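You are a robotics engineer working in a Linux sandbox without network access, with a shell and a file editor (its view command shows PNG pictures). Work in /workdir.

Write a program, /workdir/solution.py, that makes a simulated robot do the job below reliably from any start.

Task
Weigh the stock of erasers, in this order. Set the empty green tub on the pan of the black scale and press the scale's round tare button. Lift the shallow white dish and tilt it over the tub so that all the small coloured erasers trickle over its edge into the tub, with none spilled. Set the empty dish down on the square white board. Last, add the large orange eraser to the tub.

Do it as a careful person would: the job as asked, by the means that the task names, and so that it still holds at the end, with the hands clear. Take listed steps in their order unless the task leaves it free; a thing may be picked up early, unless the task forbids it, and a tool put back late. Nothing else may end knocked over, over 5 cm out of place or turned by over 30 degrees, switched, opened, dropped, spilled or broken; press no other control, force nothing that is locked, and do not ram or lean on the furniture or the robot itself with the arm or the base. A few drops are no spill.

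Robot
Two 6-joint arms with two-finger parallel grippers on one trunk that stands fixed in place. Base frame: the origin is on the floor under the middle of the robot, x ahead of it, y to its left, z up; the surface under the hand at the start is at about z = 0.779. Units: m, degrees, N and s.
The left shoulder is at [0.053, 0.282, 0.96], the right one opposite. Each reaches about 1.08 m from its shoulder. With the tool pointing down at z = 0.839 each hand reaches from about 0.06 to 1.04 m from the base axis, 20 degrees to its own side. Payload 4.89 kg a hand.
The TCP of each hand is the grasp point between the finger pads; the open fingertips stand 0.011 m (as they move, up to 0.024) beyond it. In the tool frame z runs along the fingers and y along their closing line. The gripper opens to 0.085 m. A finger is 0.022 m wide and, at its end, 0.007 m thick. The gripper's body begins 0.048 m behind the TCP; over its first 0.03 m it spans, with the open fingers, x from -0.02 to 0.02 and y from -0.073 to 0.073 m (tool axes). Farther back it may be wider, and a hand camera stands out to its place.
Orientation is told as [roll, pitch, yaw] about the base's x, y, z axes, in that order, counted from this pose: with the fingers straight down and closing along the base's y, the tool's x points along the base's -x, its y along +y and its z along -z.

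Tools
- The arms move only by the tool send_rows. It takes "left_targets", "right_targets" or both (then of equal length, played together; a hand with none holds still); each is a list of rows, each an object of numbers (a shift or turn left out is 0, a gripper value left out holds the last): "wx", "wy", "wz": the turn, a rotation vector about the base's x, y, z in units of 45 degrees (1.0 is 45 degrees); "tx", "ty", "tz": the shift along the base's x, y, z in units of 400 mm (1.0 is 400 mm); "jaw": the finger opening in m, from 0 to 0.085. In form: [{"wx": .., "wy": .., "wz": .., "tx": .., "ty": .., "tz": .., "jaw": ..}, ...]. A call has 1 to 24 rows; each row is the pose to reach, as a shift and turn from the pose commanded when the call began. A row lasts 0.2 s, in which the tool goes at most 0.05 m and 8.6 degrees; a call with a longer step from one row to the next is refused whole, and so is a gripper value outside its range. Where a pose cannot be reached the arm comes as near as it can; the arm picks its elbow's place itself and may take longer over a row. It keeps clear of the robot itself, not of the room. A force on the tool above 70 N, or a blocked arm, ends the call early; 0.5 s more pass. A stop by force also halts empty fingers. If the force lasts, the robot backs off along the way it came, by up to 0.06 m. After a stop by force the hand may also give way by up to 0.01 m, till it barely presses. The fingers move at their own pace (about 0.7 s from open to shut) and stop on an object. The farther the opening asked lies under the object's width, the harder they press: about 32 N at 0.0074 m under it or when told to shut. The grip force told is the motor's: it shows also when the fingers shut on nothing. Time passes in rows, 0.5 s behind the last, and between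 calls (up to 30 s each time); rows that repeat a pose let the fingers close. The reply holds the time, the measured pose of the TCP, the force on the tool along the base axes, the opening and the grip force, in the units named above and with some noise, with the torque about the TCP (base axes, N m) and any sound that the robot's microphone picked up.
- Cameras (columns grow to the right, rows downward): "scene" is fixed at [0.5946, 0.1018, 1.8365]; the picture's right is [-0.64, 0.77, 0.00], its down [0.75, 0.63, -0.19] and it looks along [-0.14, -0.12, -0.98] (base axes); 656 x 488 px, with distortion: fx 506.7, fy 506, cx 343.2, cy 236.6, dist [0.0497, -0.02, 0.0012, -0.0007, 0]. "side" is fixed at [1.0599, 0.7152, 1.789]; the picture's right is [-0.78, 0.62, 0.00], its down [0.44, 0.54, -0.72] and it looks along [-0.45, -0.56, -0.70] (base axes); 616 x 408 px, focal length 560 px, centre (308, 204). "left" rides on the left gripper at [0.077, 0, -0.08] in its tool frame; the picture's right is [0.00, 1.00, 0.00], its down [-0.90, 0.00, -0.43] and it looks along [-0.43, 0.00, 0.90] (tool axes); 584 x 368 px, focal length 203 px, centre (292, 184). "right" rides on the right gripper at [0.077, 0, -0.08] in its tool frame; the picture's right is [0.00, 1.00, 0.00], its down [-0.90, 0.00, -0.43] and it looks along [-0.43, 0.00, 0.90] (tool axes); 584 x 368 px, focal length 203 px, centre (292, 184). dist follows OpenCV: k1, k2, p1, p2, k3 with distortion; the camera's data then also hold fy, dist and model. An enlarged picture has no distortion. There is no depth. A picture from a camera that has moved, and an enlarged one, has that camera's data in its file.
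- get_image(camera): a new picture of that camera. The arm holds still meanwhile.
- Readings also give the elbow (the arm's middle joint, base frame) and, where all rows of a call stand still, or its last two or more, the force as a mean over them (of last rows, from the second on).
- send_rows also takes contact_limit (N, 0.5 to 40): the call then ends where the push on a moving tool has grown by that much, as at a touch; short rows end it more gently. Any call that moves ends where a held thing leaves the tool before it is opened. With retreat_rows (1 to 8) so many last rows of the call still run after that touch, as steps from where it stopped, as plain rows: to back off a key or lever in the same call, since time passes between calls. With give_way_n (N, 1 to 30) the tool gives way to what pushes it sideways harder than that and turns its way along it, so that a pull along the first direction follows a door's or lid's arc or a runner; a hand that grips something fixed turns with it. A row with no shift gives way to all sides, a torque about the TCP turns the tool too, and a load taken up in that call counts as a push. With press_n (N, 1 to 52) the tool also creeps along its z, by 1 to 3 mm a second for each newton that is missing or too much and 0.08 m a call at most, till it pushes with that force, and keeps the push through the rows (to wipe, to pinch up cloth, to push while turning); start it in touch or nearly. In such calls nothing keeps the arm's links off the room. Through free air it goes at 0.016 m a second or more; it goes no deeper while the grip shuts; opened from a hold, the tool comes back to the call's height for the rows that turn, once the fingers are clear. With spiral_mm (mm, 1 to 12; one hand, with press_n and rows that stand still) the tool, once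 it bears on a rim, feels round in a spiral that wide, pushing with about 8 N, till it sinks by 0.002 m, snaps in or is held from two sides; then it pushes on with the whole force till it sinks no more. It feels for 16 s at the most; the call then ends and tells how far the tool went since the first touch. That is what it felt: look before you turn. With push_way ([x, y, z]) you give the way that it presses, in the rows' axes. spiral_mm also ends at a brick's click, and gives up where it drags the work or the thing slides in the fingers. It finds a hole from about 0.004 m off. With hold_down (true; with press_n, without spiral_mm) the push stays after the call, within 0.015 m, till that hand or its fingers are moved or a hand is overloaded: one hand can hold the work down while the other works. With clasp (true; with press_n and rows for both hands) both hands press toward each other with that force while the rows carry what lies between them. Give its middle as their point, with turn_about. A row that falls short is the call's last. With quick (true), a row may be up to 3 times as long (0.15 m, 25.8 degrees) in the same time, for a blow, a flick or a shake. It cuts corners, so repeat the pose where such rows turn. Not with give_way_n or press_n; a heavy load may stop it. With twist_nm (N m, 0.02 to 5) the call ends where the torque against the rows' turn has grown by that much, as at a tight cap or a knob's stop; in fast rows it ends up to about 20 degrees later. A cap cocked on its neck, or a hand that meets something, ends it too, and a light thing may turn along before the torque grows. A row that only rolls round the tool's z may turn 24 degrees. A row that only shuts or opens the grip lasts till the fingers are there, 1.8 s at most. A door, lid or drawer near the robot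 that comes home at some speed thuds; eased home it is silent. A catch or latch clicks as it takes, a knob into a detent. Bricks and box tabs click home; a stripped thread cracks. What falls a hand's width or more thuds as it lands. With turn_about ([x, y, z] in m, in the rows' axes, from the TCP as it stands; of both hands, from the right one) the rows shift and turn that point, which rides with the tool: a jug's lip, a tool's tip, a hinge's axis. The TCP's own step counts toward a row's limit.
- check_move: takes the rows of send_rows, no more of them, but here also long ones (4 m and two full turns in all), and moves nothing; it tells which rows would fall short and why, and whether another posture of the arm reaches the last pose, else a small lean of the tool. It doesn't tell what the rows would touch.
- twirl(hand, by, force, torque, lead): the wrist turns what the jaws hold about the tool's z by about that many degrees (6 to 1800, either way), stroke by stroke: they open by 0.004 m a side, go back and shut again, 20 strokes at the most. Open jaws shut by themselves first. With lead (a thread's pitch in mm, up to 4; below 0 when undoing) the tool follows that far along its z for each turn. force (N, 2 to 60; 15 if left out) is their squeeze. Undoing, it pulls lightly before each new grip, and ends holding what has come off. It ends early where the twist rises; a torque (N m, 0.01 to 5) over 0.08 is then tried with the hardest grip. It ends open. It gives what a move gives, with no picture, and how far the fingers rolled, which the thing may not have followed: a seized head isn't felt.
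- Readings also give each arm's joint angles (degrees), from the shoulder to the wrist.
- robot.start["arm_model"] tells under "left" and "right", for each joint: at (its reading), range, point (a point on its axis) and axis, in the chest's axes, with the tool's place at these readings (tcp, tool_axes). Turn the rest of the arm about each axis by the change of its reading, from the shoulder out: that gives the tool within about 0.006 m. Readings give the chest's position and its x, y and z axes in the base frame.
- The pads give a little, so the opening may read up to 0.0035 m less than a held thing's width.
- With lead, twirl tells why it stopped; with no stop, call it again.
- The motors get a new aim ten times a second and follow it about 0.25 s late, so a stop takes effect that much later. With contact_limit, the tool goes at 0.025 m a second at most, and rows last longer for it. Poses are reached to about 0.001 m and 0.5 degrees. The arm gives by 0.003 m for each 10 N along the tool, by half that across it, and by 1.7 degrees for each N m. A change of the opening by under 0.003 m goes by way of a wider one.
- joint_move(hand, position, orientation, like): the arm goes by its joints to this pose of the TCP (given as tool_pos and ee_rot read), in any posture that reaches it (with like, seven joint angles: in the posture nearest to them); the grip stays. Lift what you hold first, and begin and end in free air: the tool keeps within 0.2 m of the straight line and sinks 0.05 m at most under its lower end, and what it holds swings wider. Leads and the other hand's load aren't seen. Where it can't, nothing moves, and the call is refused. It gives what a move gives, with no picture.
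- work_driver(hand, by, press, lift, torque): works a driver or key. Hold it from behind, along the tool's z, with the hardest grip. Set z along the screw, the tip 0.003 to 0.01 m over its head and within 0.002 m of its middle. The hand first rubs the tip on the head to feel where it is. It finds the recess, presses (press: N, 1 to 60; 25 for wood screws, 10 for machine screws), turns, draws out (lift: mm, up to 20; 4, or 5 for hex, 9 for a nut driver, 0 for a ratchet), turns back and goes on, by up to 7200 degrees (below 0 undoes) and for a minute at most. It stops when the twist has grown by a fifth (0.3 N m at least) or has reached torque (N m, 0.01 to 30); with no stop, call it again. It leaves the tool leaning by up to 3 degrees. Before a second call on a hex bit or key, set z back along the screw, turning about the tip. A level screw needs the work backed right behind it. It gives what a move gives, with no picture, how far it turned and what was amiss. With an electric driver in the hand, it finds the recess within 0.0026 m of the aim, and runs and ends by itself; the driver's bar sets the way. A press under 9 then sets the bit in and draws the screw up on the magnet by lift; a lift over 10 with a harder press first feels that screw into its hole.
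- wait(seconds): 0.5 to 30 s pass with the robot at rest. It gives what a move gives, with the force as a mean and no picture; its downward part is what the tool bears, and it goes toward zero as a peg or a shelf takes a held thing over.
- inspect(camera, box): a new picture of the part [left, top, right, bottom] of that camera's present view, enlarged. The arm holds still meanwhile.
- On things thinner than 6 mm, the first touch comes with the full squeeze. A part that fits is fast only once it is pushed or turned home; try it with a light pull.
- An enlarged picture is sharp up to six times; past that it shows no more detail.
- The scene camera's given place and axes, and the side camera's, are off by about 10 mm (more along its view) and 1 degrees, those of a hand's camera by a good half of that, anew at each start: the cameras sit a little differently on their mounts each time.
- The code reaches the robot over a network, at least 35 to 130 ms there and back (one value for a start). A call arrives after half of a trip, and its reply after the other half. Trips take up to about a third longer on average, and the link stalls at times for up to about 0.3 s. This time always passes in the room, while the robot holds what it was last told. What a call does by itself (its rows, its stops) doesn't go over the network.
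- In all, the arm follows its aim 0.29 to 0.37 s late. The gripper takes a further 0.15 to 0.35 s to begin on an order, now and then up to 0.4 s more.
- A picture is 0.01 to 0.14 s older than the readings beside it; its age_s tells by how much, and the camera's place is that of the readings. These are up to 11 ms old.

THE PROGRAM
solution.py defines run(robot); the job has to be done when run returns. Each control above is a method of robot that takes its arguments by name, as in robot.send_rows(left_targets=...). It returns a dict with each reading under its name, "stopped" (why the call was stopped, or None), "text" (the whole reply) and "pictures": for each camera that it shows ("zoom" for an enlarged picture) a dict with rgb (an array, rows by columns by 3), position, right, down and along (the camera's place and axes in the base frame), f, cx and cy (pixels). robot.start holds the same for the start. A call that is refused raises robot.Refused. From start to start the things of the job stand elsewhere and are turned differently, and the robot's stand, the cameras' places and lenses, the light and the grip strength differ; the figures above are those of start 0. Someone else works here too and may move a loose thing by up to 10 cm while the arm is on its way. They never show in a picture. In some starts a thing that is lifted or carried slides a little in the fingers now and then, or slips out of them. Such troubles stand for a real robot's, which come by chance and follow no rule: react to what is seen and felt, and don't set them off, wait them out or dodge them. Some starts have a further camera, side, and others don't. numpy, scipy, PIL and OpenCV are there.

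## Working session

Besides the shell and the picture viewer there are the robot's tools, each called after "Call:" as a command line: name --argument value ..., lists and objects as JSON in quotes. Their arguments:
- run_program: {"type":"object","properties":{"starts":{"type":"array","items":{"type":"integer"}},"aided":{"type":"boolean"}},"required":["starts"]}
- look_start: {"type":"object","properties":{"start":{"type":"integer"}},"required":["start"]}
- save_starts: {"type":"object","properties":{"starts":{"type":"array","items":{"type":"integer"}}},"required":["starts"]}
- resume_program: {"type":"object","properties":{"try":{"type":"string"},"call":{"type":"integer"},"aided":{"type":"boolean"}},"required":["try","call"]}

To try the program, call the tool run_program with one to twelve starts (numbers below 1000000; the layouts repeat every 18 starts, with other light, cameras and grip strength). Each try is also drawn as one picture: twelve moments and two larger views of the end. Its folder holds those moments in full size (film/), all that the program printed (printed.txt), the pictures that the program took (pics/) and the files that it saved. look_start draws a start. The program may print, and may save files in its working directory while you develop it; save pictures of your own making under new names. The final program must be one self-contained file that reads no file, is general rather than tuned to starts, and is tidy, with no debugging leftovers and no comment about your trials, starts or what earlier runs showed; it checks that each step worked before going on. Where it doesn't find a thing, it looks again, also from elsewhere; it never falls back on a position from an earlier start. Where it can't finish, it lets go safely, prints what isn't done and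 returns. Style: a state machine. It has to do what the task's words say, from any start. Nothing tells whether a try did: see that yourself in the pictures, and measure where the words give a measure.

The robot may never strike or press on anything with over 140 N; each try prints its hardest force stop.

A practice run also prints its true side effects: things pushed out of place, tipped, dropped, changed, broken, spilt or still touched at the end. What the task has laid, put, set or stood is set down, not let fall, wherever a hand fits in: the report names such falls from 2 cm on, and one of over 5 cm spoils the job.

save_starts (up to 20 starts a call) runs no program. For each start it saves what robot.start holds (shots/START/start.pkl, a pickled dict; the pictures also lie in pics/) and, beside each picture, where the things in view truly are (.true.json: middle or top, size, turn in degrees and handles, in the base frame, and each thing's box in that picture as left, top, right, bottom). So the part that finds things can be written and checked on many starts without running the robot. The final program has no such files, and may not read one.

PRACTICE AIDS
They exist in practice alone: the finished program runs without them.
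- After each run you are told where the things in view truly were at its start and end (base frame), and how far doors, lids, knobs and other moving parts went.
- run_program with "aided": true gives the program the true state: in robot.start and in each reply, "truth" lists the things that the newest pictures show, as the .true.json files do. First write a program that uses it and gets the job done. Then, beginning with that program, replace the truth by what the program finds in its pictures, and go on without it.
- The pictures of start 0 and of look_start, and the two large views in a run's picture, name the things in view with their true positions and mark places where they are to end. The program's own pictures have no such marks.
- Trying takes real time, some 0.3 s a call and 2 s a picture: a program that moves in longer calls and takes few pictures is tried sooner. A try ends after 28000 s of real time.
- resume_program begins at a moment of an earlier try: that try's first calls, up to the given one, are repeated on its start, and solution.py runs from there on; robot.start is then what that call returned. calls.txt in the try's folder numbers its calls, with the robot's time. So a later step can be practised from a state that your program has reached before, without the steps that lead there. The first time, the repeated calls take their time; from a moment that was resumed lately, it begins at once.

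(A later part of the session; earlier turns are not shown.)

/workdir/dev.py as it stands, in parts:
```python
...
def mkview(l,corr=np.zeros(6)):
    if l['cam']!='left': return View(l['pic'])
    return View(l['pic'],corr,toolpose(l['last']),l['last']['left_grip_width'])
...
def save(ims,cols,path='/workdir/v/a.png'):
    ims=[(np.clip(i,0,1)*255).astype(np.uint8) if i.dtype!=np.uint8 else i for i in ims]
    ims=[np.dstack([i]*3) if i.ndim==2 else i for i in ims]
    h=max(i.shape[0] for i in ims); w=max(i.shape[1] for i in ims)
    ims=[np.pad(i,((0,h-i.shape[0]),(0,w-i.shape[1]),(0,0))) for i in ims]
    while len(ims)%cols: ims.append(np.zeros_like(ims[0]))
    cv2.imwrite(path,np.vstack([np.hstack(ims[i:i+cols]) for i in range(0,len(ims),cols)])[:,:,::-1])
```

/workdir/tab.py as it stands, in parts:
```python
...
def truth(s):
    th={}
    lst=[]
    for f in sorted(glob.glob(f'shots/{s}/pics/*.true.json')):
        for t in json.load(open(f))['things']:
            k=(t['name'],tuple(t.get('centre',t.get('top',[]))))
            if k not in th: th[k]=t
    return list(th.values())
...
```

```bash
cd /workdir && cat proto.py kin.py tab.py mont.py
```

```text
import numpy as np, pickle, time
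from scipy.spatial.transform import Rotation as Rot
R0=np.diag([-1.,1,-1]); UP=np.array([0,0,1.])
np.set_printoptions(precision=4,suppress=True,linewidth=200)
def rv(v): return Rot.from_rotvec(v,degrees=True).as_matrix()
def rz(a): return rv([0,0,a])
def hd(a): return np.array([np.cos(np.radians(a)),np.sin(np.radians(a)),0])
def wrap(a,p=360): return (a+p/2)%p-p/2
def split(R):
    z=R[:,2]; ax=np.cross(-UP,z); s=np.linalg.norm(ax)
    t=ax/max(s,1e-9)*np.degrees(np.arctan2(s,-z[2])); Y=rv(-t)@R@R0
    return np.r_[t[:2],np.degrees(np.arctan2(Y[1,0],Y[0,0]))]
def join(o): return rv([o[0],o[1],0])@rz(o[2])@R0
def down(yaw,lean=0): return rz(yaw)@rv([0,lean,0])@R0
class B:
    def __init__(s,robot): s.r=robot; s.last=robot.start
    def pose(s,h='left'): return np.array(s.last[h+'_tool_pos']),Rot.from_euler('xyz',s.last[h+'_ee_rot'],degrees=True).as_matrix()@R0
    def play(s,poses,h='left',jaw=None,**k):
        for i in range(0,len(poses),24):
            p0,Ra=s.pose(h); rows=[]
            for p,R in poses[i:i+24]:
                t=(p-p0)/0.4; v=Rot.from_matrix(R@Ra.T).as_rotvec(degrees=True)/45
                r=dict(tx=t[0],ty=t[1],tz=t[2],wx=v[0],wy=v[1],wz=v[2])
                if jaw is not None: r['jaw']=jaw
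                rows.append({a:float(b) for a,b in r.items()})
            s.last=s.r.send_rows(**{h+'_targets':rows},**k)
            if s.last['stopped']: print('STOP',s.last['stopped']); break
        snd=[l for l in s.last['text'].split('\n') if 'sound' in l or 'heard' in l]
        e=s.pose(h)[0]-poses[-1][0]
        print(f"t={s.last['clock']}",'ERR' if np.abs(e).max()>0.005 else '',np.round(e*1000),'w',s.last[h+'_grip_width'],s.last[h+'_grip_force'],snd or '')
        return s.last
    def go(s,p,R=None,h='left',step=0.04,turn=7,**k):
        p0,Ra=s.pose(h); p=np.array(p,float)
        if R is None: R=Ra
        a,b=split(Ra),split(R)
        n=int(max(np.ceil(np.linalg.norm(p-p0)/step),np.ceil(np.linalg.norm(b-a)/turn),1))
        return s.play([(p0+(p-p0)*f,join(a+(b-a)*f)) for f in np.arange(1,n+1)/n],h,**k)
    def jaw(s,w): return s.play([s.pose()]*2,jaw=w)
def proj(c,P):
    d=np.array(P)-c['position']; z=d@c['along']
    return c['cx']+c['f']*(d@c['right'])/z, c['cy']+c['f']*(d@c['down'])/z
LOG=[]
def run(robot):
    try: job(robot)
    finally: pickle.dump(LOG,open('log.pkl','wb'))
def job(robot):
    b=B(robot); T={}; tag=['survey']
    def look(*cams):
        for c in cams:
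            r=robot.get_image(camera=c)
            for t in r['truth']: T[t['name']]=t
            LOG.append(dict(tag=tag[0],cam=c,pic=r['pictures'][c],truth=r['truth'],last={k:v for k,v in b.last.items() if k not in('pictures','truth','text','arm_model')}))
        return r
    def show(r,*names):
        for t in r['truth']:
            if t['name'] in names: p,R=b.pose(); print('   ',tag[0],t['name'],t['centre'],t.get('yaw'),t.get('tilt'),'inhand',np.round((np.array(t['centre'])-p)@R*1000))
    for t in robot.start['truth']: T[t['name']]=t
    ctr=lambda n: np.array(T[n].get('centre',T[n].get('top')))
    b.go([0.35,-0.55,1.2],down(0),h='right'); b.go([0.3,-0.7,1.2],down(0),h='right'); look('scene')
    # survey pictures
    for p,R in (([0.6,0.0,1.2],down(0,-10)),([0.6,0.1,1.02],down(0,0)),([0.6,0.1,1.02],down(70,0)),([0.6,0.1,1.02],down(-70,0)),([0.5,0.05,1.0],down(-90,0)@np.eye(3)),([0.62,0.1,1.0],down(0,-25)),([0.62,0.1,1.0],down(-80,35))):
        b.go(p,R); look('left')
    pan=ctr('kitchen scale pan'); btn=ctr('kitchen scale tare button')
    az=np.degrees(np.arctan2(pan[1]-0.42,pan[0]-0.06))+97; u=hd(az); v=np.cross(UP,u)
    tag[0]='tub'
    for it in range(3):
        tub=ctr('small parts tub'); ty=T['small parts tub']['yaw']
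        rad=np.degrees(np.arctan2(tub[1]-0.42,tub[0]-0.06))
        opts=[(abs(wrap(ty+k*90-rad,180)),k) for k in (0,1)]
        k=min(opts)[1]; yaw=rad+wrap(ty+k*90-rad,180); half=0.0415 if k==0 else 0.0565
        side=hd(yaw+90)
        R=rv(hd(yaw)*-5.5)@down(yaw,-25); g=tub+side*half; g[2]=0.84-0.006
        b.go(g+[0,0,0.07],R,jaw=0.045); r=look('left'); show(r,'small parts tub')
        if np.linalg.norm(ctr('small parts tub')-tub)<0.003: break
    tag[0]='tubheld'; b.go(g,R,step=0.02); b.jaw(0)
    b.go(g+[0,0,0.03],R,step=0.015); r=look('left'); show(r,'small parts tub')
    goal=az-90 if LONG_ACROSS else az
    d=wrap(goal-ty,180); R2=rz(d)@R; g2=pan+rz(d)@(side*half); g2[2]=g[2]-0.007
    b.go(g2+[0,0,0.037],R2,step=0.025); r=look('left'); show(r,'small parts tub')
    b.go(g2+[0,0,0.006],R2,step=0.015)
    b.go(g2-[0,0,0.008],R2,step=0.0015,contact_limit=3); print(b.pose()[0]-g2)
    tag[0]='tubset'; b.jaw(0.03); b.go(b.pose()[0]+[0,0,0.08],step=0.02)
    r=look('left'); show(r,'small parts tub')
    tag[0]='tare'; R=down(0)
    b.go(btn+[0,0,0.11],R,jaw=0.0); r=look('left')
    b.go([btn[0],btn[1],0.781+0.024+0.008],R,step=0.025)
    b.go([btn[0],btn[1],0.781+0.024-0.008],R,step=0.0015,contact_limit=5); print(b.pose()[0])
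    b.go(btn+[0,0,0.11],R,step=0.025); r=look('left')
    tag[0]='dish'
    A=55
    for it in range(3):
        dish=ctr('eraser dish'); dy=90+wrap(T['eraser dish']['yaw']-90,180); du=hd(dy)
        R=down(dy-180,A); g=dish-du*0.025; g[2]=0.76+0.019
        b.go(g+[0,0,0.12]-du*0.03,R,jaw=0.085)
        b.go(g+[0,0,0.035]-du*0.03,R,step=0.025); r=look('left'); show(r,'eraser dish')
        if np.linalg.norm(ctr('eraser dish')-dish)<0.003: break
    tag[0]='dishheld'; b.go(g+[0,0,0.025],R,step=0.02)
    b.go(g,R,step=0.005,contact_limit=4); b.jaw(0.06); r=look('left'); show(r,'eraser dish')
    b.go(g+[0,0,0.085],R,step=0.015); r=look('left'); show(r,'eraser dish')
    tub=ctr('small parts tub'); rim=0.833
    def pour(th):
        D=rv(v*th); 
        lip=tub-u*LIPBACK; lip[2]=rim+0.008+max(0,0.02*np.cos(np.radians(th)))
        return lip+D@(-u*0.075-UP*0.001),D@down(az-180,A)
    b.go(*pour(0),step=0.025); r=look('left'); show(r,'eraser dish')
    th=0
    tag[0]='pour'
    for nx in (60,90,120):
        b.play([pour(t) for t in np.linspace(th,nx,int((nx-th)/(5 if nx<=60 else 2.5))+1)[1:]]); th=nx
        print('tilt',th); r=look('left'); show(r,'eraser dish','small block eraser','small parts tub')
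    b.play([pour(t) for t in np.linspace(120,0,19)[1:]]); r=look('left'); show(r,'eraser dish','small block eraser','small parts tub')
    board=ctr('square work board'); spot=board+[0,-0.085,0]
    a2=0; R=down(a2-90,A)
    g=spot-hd(a2+90)*0.025; g[2]=0.785+0.019
    tag[0]='dishset'; R=down(-135,A)@np.eye(3); R=down(25-180,A); g=spot-hd(25)*0.025; g[2]=0.785+0.019
    b.go(g+[0,0,0.08],R,step=0.025); r=look('left'); show(r,'eraser dish')
    b.go(g+[0,0,0.006],R,step=0.015); b.go(g-[0,0,0.008],R,step=0.0015,contact_limit=3); print(b.pose()[0]-g)
    b.jaw(0.085); b.go(b.pose()[0]+[0,0,0.05],step=0.02); r=look('left'); show(r,'eraser dish')
    b.go(b.pose()[0]+[0,0,0.1])
    tag[0]='eraser'; b.go([0.7,0.15,1.0],down(0,-15)); r=look('left')
    for it in range(3):
        e=ctr('eraser'); ey=T['eraser']['yaw']; rad=np.degrees(np.arctan2(e[1]-0.42,e[0]-0.06))
        k=0 if abs(wrap(ey-rad,180))<45 else 1
        yaw=rad+wrap(ey+90*k-rad,180); R=down(yaw,-20); g=e.copy(); g[2]=0.76+(0.0285 if k==0 else 0.023)
        g-=hd(yaw)*0.004
        b.go(g+[0,0,0.08],R,jaw=0.045 if k==0 else 0.085); r=look('left'); show(r,'eraser')
        if np.linalg.norm(ctr('eraser')-e)<0.003: break
    tag[0]='eraserheld'; b.go(g+[0,0,0.015],R,step=0.02); b.go(g,R,step=0.005,contact_limit=4); b.jaw(0.0); 
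    b.go(g+[0,0,0.09],R,step=0.02); r=look('left'); show(r,'eraser')
    tub=ctr('small parts tub'); d=wrap(T['small parts tub']['yaw']+(90 if k==0 else 0)-ey,180); R=rz(d)@R
    g2=tub+rz(d)@(g-e); g2[2]=g[2]+0.021
    b.go(g2+[0,0,0.07],R,step=0.025); r=look('left'); show(r,'eraser')
    b.go(g2+[0,0,0.03],R,step=0.015); b.go(g2,R,step=0.002,contact_limit=3); print(b.pose()[0]-g2)
    tag[0]='end'; b.jaw(b.last['left_grip_width']+0.012); b.go(b.pose()[0]+[0,0,0.12],step=0.02); r=look('left'); show(r,'eraser')
    b.go([0.6,0.18,1.0],down(0),jaw=0.085); look('left')
LONG_ACROSS=False; LIPBACK=0.028
import numpy as np
from scipy.spatial.transform import Rotation as Rot
R0=np.diag([-1.,1,-1])
def axrot(axis,deg):
    a=np.asarray(axis,float); a=a/np.linalg.norm(a); t=np.radians(deg)
    K=np.array([[0,-a[2],a[1]],[a[2],0,-a[0]],[-a[1],a[0],0]])
    return np.eye(3)+np.sin(t)*K+(1-np.cos(t))*K@K
class Arm:
    def __init__(s,start,hand):
        m=start['arm_model'][hand]; J=[0,1,3,4,5,6]; c=np.array(start['chest position'])
        s.q0=np.array(m['at'])[J]; s.range=np.array(m['range'])[J]
        s.pt=np.array(m['point'])[J]+c; s.ax=np.array(m['axis'])[J]
        s.tcp=np.array(m['tcp'])+c; s.R=np.array(m['tool_axes']).T
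    def fk(s,q):
        R=np.eye(3); t=np.zeros(3); pts=[];axs=[]
        for p,a,d in zip(s.pt,s.ax,q-s.q0):
            pts.append(R@p+t); axs.append(R@a)
            Q=axrot(a,d); t=t+R@(p-Q@p); R=R@Q
        return R@s.tcp+t,R@s.R,np.array(pts),np.array(axs)
    def ik(s,p,R,q):
        q=np.array(q,float)
        for i in range(60):
            p1,R1,pts,axs=s.fk(q)
            e=np.r_[p-p1,0.3*Rot.from_matrix(R@R1.T).as_rotvec()]
            if np.linalg.norm(e)<2e-4: return q
            Jm=np.r_[np.cross(axs,p1-pts).T,0.3*axs.T]
            dq=np.degrees(Jm.T@np.linalg.solve(Jm@Jm.T+1e-5*np.eye(6),e))
            q+=dq*min(1,15/np.abs(dq).max())
        return None
import json,pickle,glob,sys
def truth(s):
    th={}
    lst=[]
    for f in sorted(glob.glob(f'shots/{s}/pics/*.true.json')):
        for t in json.load(open(f))['things']:
            k=(t['name'],tuple(t.get('centre',t.get('top',[]))))
            if k not in th: th[k]=t
    return list(th.values())
if __name__=='__main__':
  for s in range(18):
    st=pickle.load(open(f'shots/{s}/start.pkl','rb'))
    print('==',s,list(st['pictures']),st['left_tool_pos'],st['right_tool_pos'],st['chest position'],st['left_ee_rot'],st['right_ee_rot'])
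    for t in sorted(truth(s),key=lambda t:t['name']):
        print('   ',t['name'],t.get('centre',t.get('top')),t.get('size'),t.get('yaw'),t.get('foot_top_z'))
import sys
from PIL import Image, ImageDraw
def mont(files,out,cols=3,scale=1.0,label=True):
    ims=[Image.open(f).convert('RGB') for f in files]
    w=max(i.width for i in ims); h=max(i.height for i in ims)
    w=int(w*scale);h=int(h*scale)
    rows=(len(ims)+cols-1)//cols
    W=Image.new('RGB',(w*min(cols,len(ims)),h*rows))
    for k,(im,f) in enumerate(zip(ims,files)):
        im=im.resize((int(im.width*scale),int(im.height*scale)),Image.LANCZOS)
        if label: ImageDraw.Draw(im).text((3,3),'/'.join(f.split('/')[-3:]).replace('/pics',''),fill=(255,0,255))
        W.paste(im,(w*(k%cols),h*(k//cols)))
    W.save(out)
if __name__=='__main__':
    mont(sys.argv[3:],'/workdir/v/a.png',int(sys.argv[1]),float(sys.argv[2]))
```

```bash
cd /workdir && python mont.py 4 0.62 $(for s in 100 101 102 103 104 105 106 107 108 109 110 111; do echo shots/$s/pics/*scene.png; done); cat t_cal.py t_geo.py; python - <<'E'
from tab import *
for s in list(range(18))+list(range(100,120)):
    t={x['name']:x for x in truth(s)}
    st=pickle.load(open(f'shots/{s}/start.pkl','rb'))
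    g=lambda n:(t[n].get('centre',t[n].get('top')),t[n].get('yaw')) if n in t else None
    print(s,s%18,'side' in st['pictures'],'tub',g('small parts tub'),'er',g('eraser'),'dish',g('eraser dish'),'pan',g('kitchen scale pan'),'board',g('square work board'))
E
```

```text
from dev import *
C={}
for s in (0,1,5,10,14,15):
    L=pickle.load(open(f'runs/004_start{s}/log.pkl','rb'))
    for idx in ((2,3,4,5,6,7),(2,3,6,7),(2,3,4,6),(2,4,6,7)):
        t=time.time(); c,n=mount_correction([mkview(L[i]) for i in idx],[0.62,0.1,0.78])
        print(s,idx,np.round(c[:3]*1000,1),np.round(c[3:],2),n,round(time.time()-t,1))
        C.setdefault(s,c)
pickle.dump(C,open('cal004.pkl','wb'))
from dev import *
C=pickle.load(open('cal004.pkl','rb'))
def ortho(v,c,yaw,reach,cell):
    g=Grid.around([0,0,0],reach,cell); P=Pose.level(c,yaw).place(g.points())
    im=(v.sample(v.rgb,P)*255).astype(np.uint8).copy()
    n=g.shape[0]
    for k in np.arange(-0.1,0.101,0.01):
        i=int(round((k+reach)/cell))
        if 0<=i<n:
            ln=12 if abs(k*100)%5<1e-6 or abs(abs(k*100)%5-5)<1e-6 else 5
            im[i,:ln]=(255,0,255); im[:ln,i]=(255,0,255)
    return im
ims=[]
for s in (5,14):
    L=pickle.load(open(f'runs/004_start{s}/log.pkl','rb'))
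    l=L[14]; v=mkview(l,C[s]); t=tr(l,'eraser dish'); ims.append(ortho(v,t['centre'][:2]+[0.78],t['yaw'],0.06,0.0003))
    l=L[12]; v=mkview(l,C[s]); t=tr(l,'kitchen scale tare button'); ims.append(ortho(v,[t['centre'][0],t['centre'][1]+0.055,0.778],0,0.1,0.0005))
    l=L[8]; v=mkview(l,C[s]); t=tr(l,'small parts tub'); ims.append(ortho(v,t['centre'][:2]+[0.84],t['yaw'],0.08,0.0004))
    l=[x for x in L if x['tag']=='eraser'][-1]; v=mkview(l,C[s]); t=tr(l,'eraser'); ims.append(ortho(v,t['centre'][:2]+[0.772],t['yaw'],0.04,0.0002))
save(ims,4)
0 0 True tub ([0.512, -0.168, 0.812], 53.0) er ([0.797, 0.152, 0.766], -51.0) dish ([0.42, 0.18, 0.77], -90.0) pan ([0.658, 0.18, 0.778], -90.0) board ([0.611, -0.101, 0.782], -89.0)
1 1 True tub ([0.603, -0.198, 0.813], -2.0) er ([0.846, 0.124, 0.766], 30.0) dish ([0.42, 0.13, 0.77], -90.0) pan ([0.658, 0.13, 0.778], -90.0) board ([0.611, -0.151, 0.782], -89.0)
2 2 True tub ([0.619, -0.197, 0.812], -23.0) er ([0.893, 0.226, 0.766], -86.0) dish ([0.47, 0.18, 0.77], -90.0) pan ([0.708, 0.18, 0.778], -90.0) board ([0.661, -0.101, 0.782], -89.0)
3 3 True tub ([0.605, -0.194, 0.812], 0.0) er ([0.808, 0.222, 0.766], -13.0) dish ([0.42, 0.18, 0.77], -90.0) pan ([0.658, 0.18, 0.778], -90.0) board ([0.611, -0.101, 0.782], -89.0)
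4 4 True tub ([0.71, -0.183, 0.812], 6.0) er ([0.86, 0.128, 0.766], 6.0) dish ([0.47, 0.18, 0.77], -90.0) pan ([0.708, 0.18, 0.778], -90.0) board ([0.661, -0.101, 0.782], -89.0)
5 5 True tub ([0.662, -0.166, 0.812], 6.0) er ([0.944, 0.14, 0.766], 2.0) dish ([0.52, 0.18, 0.77], -90.0) pan ([0.758, 0.18, 0.778], -90.0) board ([0.711, -0.101, 0.782], -89.0)
6 6 True tub ([0.722, -0.171, 0.812], -10.0) er ([0.898, 0.275, 0.766], -97.0) dish ([0.47, 0.18, 0.77], -90.0) pan ([0.708, 0.18, 0.778], -90.0) board ([0.661, -0.101, 0.782], -89.0)
7 7 True tub ([0.673, -0.244, 0.812], -100.0) er ([0.915, 0.168, 0.766], -62.0) dish ([0.47, 0.13, 0.77], -90.0) pan ([0.708, 0.13, 0.778], -90.0) board ([0.661, -0.151, 0.782], -89.0)
8 8 True tub ([0.696, -0.2, 0.812], -130.0) er ([0.882, 0.23, 0.766], -100.0) dish ([0.47, 0.18, 0.77], -90.0) pan ([0.708, 0.18, 0.778], -90.0) board ([0.661, -0.101, 0.782], -89.0)
9 9 True tub ([0.648, -0.2, 0.812], -152.0) er ([0.852, 0.221, 0.766], -77.0) dish ([0.42, 0.18, 0.77], -90.0) pan ([0.658, 0.18, 0.778], -90.0) board ([0.611, -0.101, 0.782], -89.0)
10 10 True tub ([0.765, -0.185, 0.812], -95.0) er ([0.895, 0.23, 0.766], 88.0) dish ([0.52, 0.18, 0.77], -90.0) pan ([0.758, 0.18, 0.778], -90.0) board ([0.711, -0.101, 0.782], -89.0)
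11 11 True tub ([0.74, -0.181, 0.812], -67.0) er ([0.94, 0.272, 0.766], -43.0) dish ([0.52, 0.18, 0.77], -90.0) pan ([0.758, 0.18, 0.778], -90.0) board ([0.712, -0.101, 0.782], -89.0)
12 12 True tub ([0.654, -0.146, 0.812], -67.0) er ([0.905, 0.223, 0.766], -102.0) dish ([0.52, 0.23, 0.77], -90.0) pan ([0.758, 0.23, 0.778], -90.0) board ([0.711, -0.051, 0.782], -89.0)
13 13 True tub ([0.523, -0.199, 0.812], -101.0) er ([0.862, 0.153, 0.766], 24.0) dish ([0.42, 0.13, 0.77], -90.0) pan ([0.658, 0.13, 0.778], -90.0) board ([0.611, -0.151, 0.782], -89.0)
14 14 True tub ([0.653, -0.155, 0.812], -33.0) er ([0.933, 0.166, 0.766], 170.0) dish ([0.52, 0.23, 0.77], -90.0) pan ([0.758, 0.23, 0.778], -90.0) board ([0.711, -0.051, 0.782], -89.0)
15 15 True tub ([0.718, -0.25, 0.812], -48.0) er ([0.957, 0.157, 0.766], -97.0) dish ([0.52, 0.13, 0.77], -90.0) pan ([0.758, 0.13, 0.778], -90.0) board ([0.711, -0.151, 0.782], -89.0)
16 16 True tub ([0.631, -0.219, 0.812], -160.0) er ([0.878, 0.132, 0.766], 69.0) dish ([0.42, 0.13, 0.77], -90.0) pan ([0.658, 0.13, 0.778], -90.0) board ([0.611, -0.151, 0.782], -89.0)
17 17 True tub ([0.549, -0.213, 0.812], -11.0) er ([0.859, 0.15, 0.766], 33.0) dish ([0.42, 0.18, 0.77], -90.0) pan ([0.658, 0.18, 0.778], -90.0) board ([0.611, -0.101, 0.782], -89.0)
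100 10 True tub ([0.765, -0.185, 0.812], -95.0) er ([0.895, 0.23, 0.766], 88.0) dish ([0.52, 0.18, 0.77], -90.0) pan ([0.758, 0.18, 0.778], -90.0) board ([0.711, -0.101, 0.782], -89.0)
101 11 True tub ([0.74, -0.181, 0.812], -67.0) er ([0.94, 0.272, 0.766], -43.0) dish ([0.52, 0.18, 0.77], -90.0) pan ([0.758, 0.18, 0.778], -90.0) board ([0.711, -0.101, 0.782], -89.0)
102 12 True tub ([0.654, -0.146, 0.812], -67.0) er ([0.905, 0.223, 0.766], -102.0) dish ([0.52, 0.23, 0.77], -90.0) pan ([0.758, 0.23, 0.778], -90.0) board ([0.711, -0.051, 0.782], -89.0)
103 13 True tub ([0.523, -0.199, 0.812], -101.0) er ([0.862, 0.153, 0.766], 24.0) dish ([0.42, 0.13, 0.77], -90.0) pan ([0.658, 0.13, 0.778], -90.0) board ([0.611, -0.151, 0.782], -89.0)
104 14 True tub ([0.653, -0.155, 0.812], -33.0) er ([0.933, 0.166, 0.766], 170.0) dish ([0.52, 0.23, 0.77], -90.0) pan ([0.758, 0.23, 0.778], -90.0) board ([0.712, -0.051, 0.782], -89.0)
105 15 True tub ([0.718, -0.25, 0.812], -48.0) er ([0.957, 0.157, 0.766], -97.0) dish ([0.52, 0.13, 0.77], -90.0) pan ([0.758, 0.13, 0.778], -90.0) board ([0.711, -0.151, 0.782], -89.0)
106 16 True tub ([0.631, -0.219, 0.812], -160.0) er ([0.878, 0.132, 0.766], 69.0) dish ([0.42, 0.13, 0.77], -90.0) pan ([0.658, 0.13, 0.778], -90.0) board ([0.611, -0.151, 0.782], -89.0)
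107 17 True tub ([0.549, -0.213, 0.812], -11.0) er ([0.859, 0.15, 0.766], 33.0) dish ([0.42, 0.18, 0.77], -90.0) pan ([0.658, 0.18, 0.778], -90.0) board ([0.611, -0.101, 0.782], -89.0)
108 0 True tub ([0.512, -0.168, 0.812], 53.0) er ([0.797, 0.152, 0.766], -51.0) dish ([0.42, 0.18, 0.77], -90.0) pan ([0.658, 0.18, 0.778], -90.0) board ([0.611, -0.101, 0.782], -89.0)
109 1 True tub ([0.603, -0.198, 0.813], -2.0) er ([0.846, 0.124, 0.766], 30.0) dish ([0.42, 0.13, 0.77], -90.0) pan ([0.658, 0.13, 0.778], -90.0) board ([0.611, -0.151, 0.782], -89.0)
110 2 True tub ([0.619, -0.197, 0.812], -23.0) er ([0.893, 0.226, 0.766], -86.0) dish ([0.47, 0.18, 0.77], -90.0) pan ([0.708, 0.18, 0.778], -90.0) board ([0.662, -0.101, 0.782], -89.0)
111 3 True tub ([0.605, -0.194, 0.812], 0.0) er ([0.808, 0.222, 0.766], -13.0) dish ([0.42, 0.18, 0.77], -90.0) pan ([0.658, 0.18, 0.778], -90.0) board ([0.612, -0.101, 0.782], -89.0)
112 4 True tub ([0.71, -0.183, 0.812], 6.0) er ([0.86, 0.128, 0.766], 6.0) dish ([0.47, 0.18, 0.77], -90.0) pan ([0.708, 0.18, 0.778], -90.0) board ([0.661, -0.101, 0.782], -89.0)
113 5 True tub ([0.662, -0.166, 0.812], 6.0) er ([0.944, 0.14, 0.766], 2.0) dish ([0.52, 0.18, 0.77], -90.0) pan ([0.758, 0.18, 0.778], -90.0) board ([0.711, -0.101, 0.782], -89.0)
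114 6 True tub ([0.722, -0.171, 0.812], -10.0) er ([0.898, 0.275, 0.766], -97.0) dish ([0.47, 0.18, 0.77], -90.0) pan ([0.708, 0.18, 0.778], -90.0) board ([0.662, -0.101, 0.782], -89.0)
115 7 True tub ([0.673, -0.244, 0.812], -100.0) er ([0.915, 0.168, 0.766], -62.0) dish ([0.47, 0.13, 0.77], -90.0) pan ([0.708, 0.13, 0.778], -90.0) board ([0.661, -0.151, 0.782], -89.0)
116 8 True tub ([0.696, -0.2, 0.812], -130.0) er ([0.882, 0.23, 0.766], -100.0) dish ([0.47, 0.18, 0.77], -90.0) pan ([0.708, 0.18, 0.778], -90.0) board ([0.661, -0.101, 0.782], -89.0)
117 9 True tub ([0.648, -0.2, 0.812], -152.0) er ([0.852, 0.221, 0.766], -77.0) dish ([0.42, 0.18, 0.77], -90.0) pan ([0.658, 0.18, 0.778], -90.0) board ([0.612, -0.101, 0.782], -89.0)
118 10 True tub ([0.765, -0.185, 0.812], -95.0) er ([0.895, 0.23, 0.766], 88.0) dish ([0.52, 0.18, 0.77], -90.0) pan ([0.758, 0.18, 0.778], -90.0) board ([0.711, -0.101, 0.782], -89.0)
119 11 True tub ([0.74, -0.181, 0.812], -67.0) er ([0.94, 0.272, 0.766], -43.0) dish ([0.52, 0.18, 0.77], -90.0) pan ([0.758, 0.18, 0.778], -90.0) board ([0.711, -0.101, 0.782], -89.0)
```

View /workdir/v/a.png

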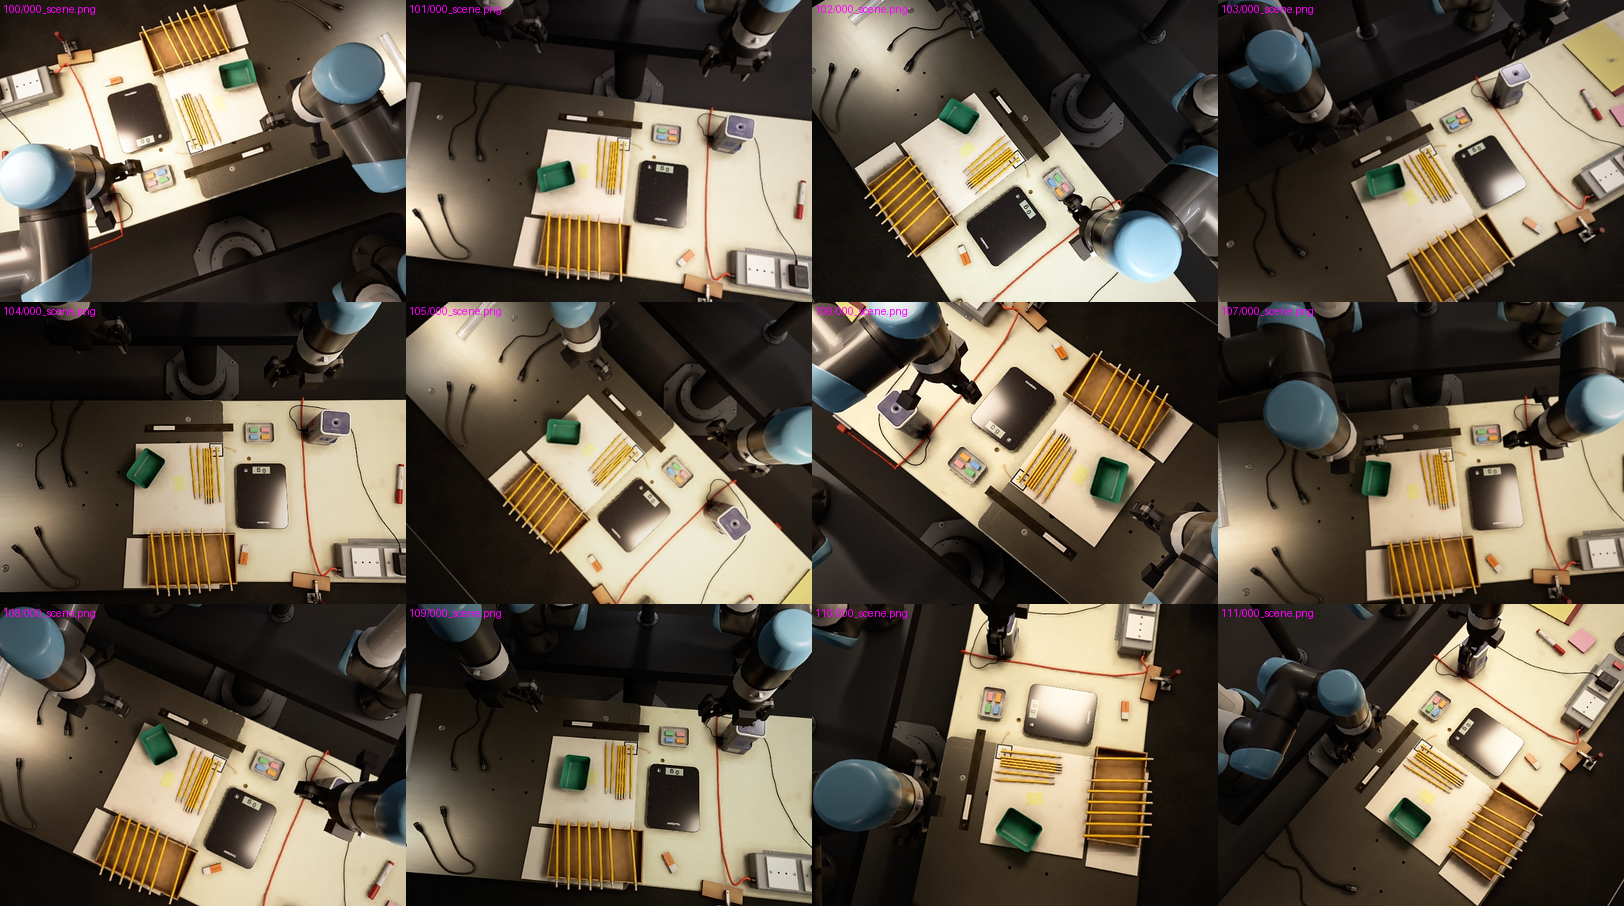

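```bash
cd /workdir && python - <<'E'
from dev import *
L=pickle.load(open('runs/004_start5/log.pkl','rb'))
print([(i,l['tag']) for i,l in enumerate(L)])
save([L[i]['pic']['rgb'] for i in (1,2,3,5,6,7,8,11,12,14,15,17)],3)
E
```

```text
[(0, 'survey'), (1, 'survey'), (2, 'survey'), (3, 'survey'), (4, 'survey'), (5, 'survey'), (6, 'survey'), (7, 'survey'), (8, 'tub'), (9, 'tubheld'), (10, 'tubheld'), (11, 'tubset'), (12, 'tare'), (13, 'tare'), (14, 'dish'), (15, 'dishheld'), (16, 'dishheld'), (17, 'dishheld'), (18, 'pour'), (19, 'pour'), (20, 'pour'), (21, 'pour'), (22, 'dishset'), (23, 'dishset'), (24, 'eraser'), (25, 'eraser'), (26, 'eraserheld'), (27, 'eraserheld'), (28, 'end'), (29, 'end')]
```

View /workdir/v/a.png

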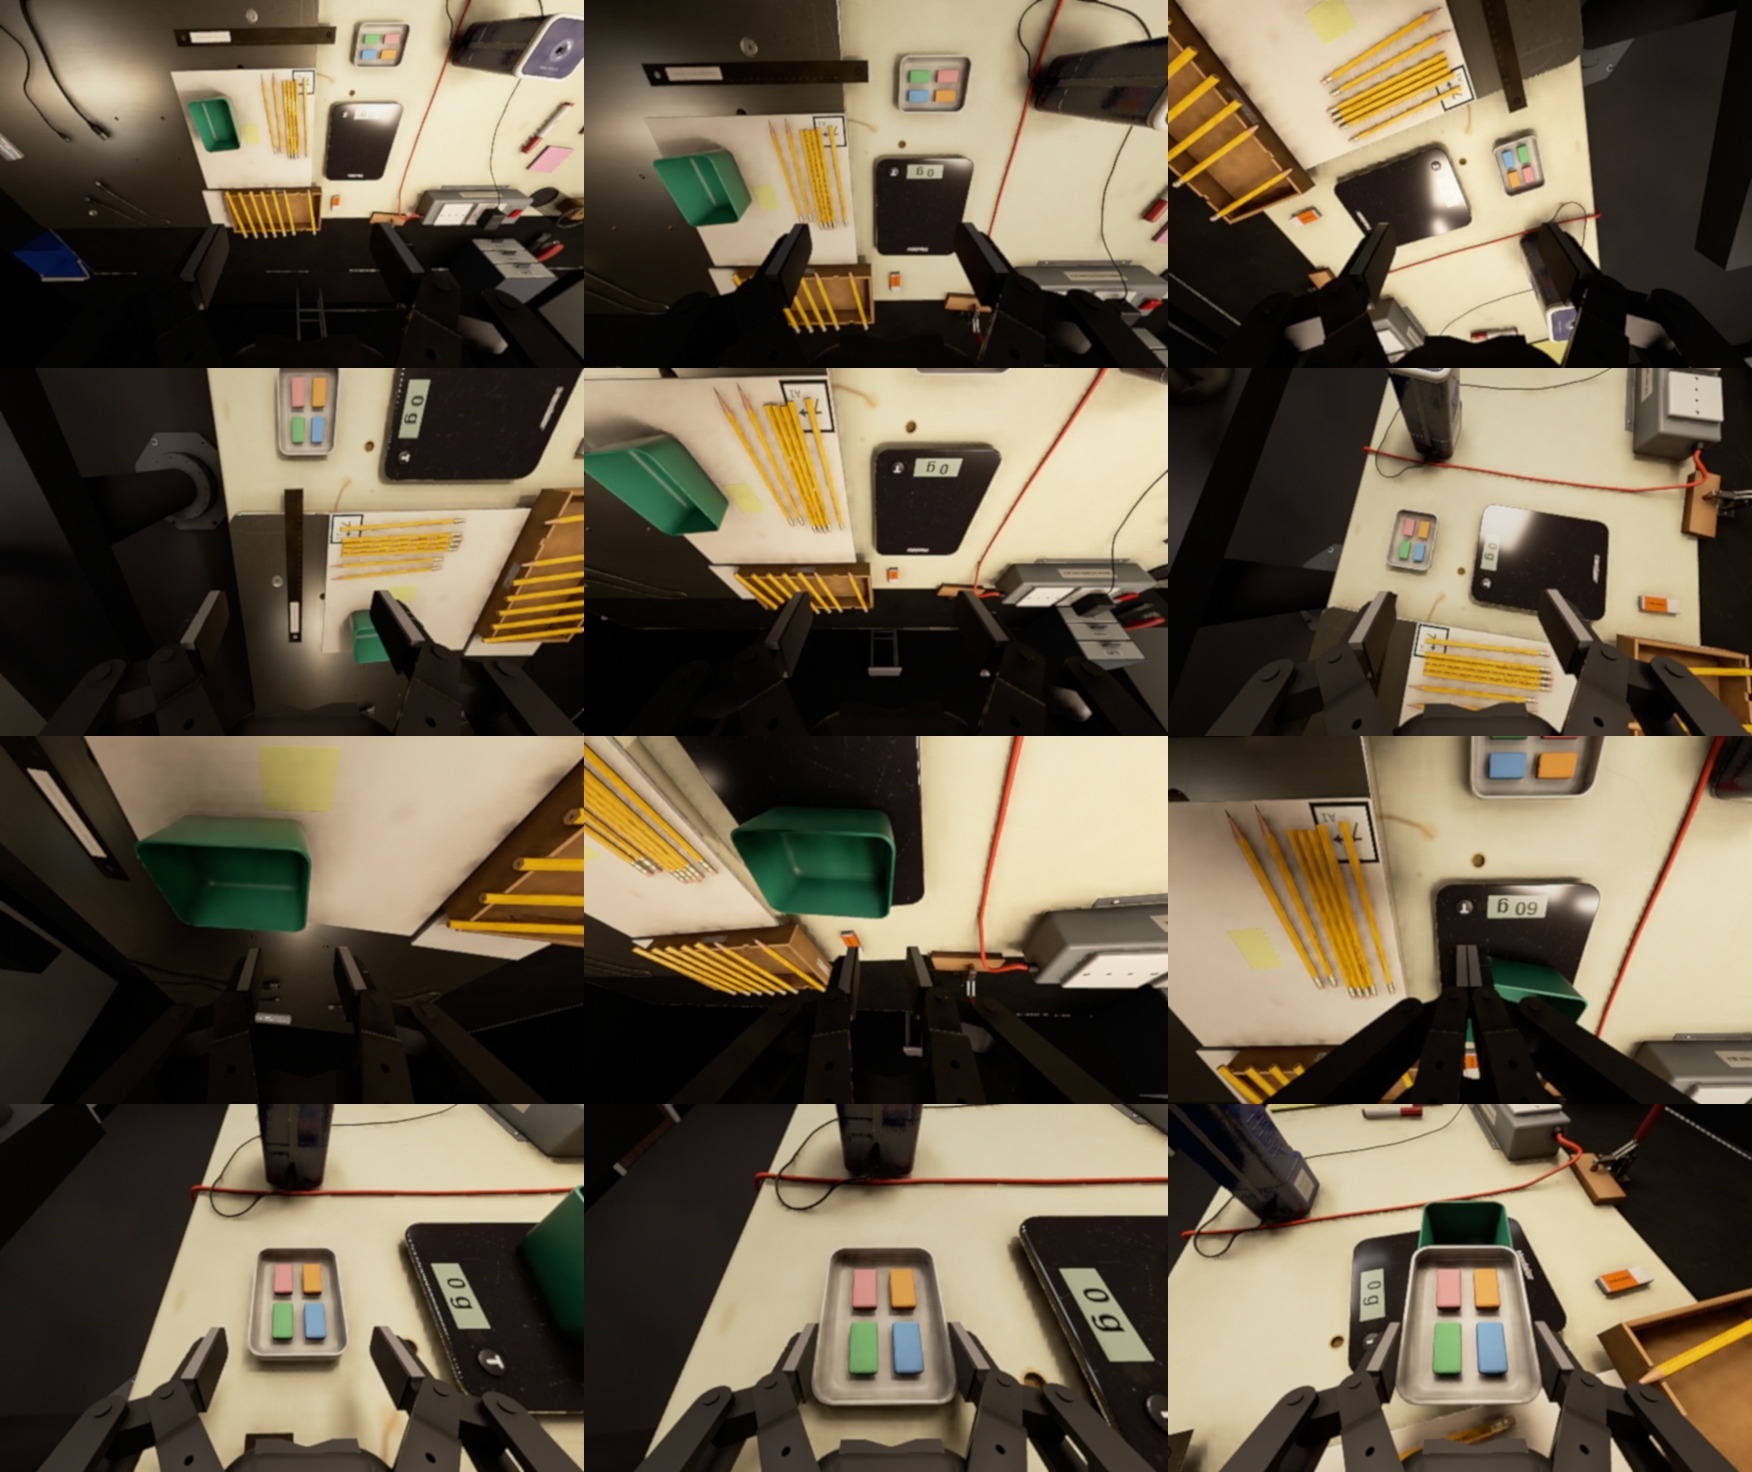

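```bash
cd /workdir && cat > t_feat.py <<'E'
from dev import *
ims=[]
for s,i in ((0,8),(1,10),(14,17),(15,19),(10,25),(5,23)):
    L=pickle.load(open(f'runs/004_start{s}/log.pkl','rb'))
    i=min(i,len(L)-1); v=mkview(L[i]); r,g,b=np.moveaxis(v.rgb,2,0)
    ims+=[v.rgb*(0.5+0.5*v.open[...,None]),0.5+np.minimum(g-r,2*(g-b))*5,0.5+(np.log(b+.05)-np.log(g+.05)+0.15)*4]
save(ims,3)
im=cv2.imread('v/a.png'); cv2.imwrite('v/a.png',cv2.resize(im,None,fx=0.8,fy=0.8,interpolation=cv2.INTER_AREA))
E
python t_feat.py
```

```text
(no output)
```

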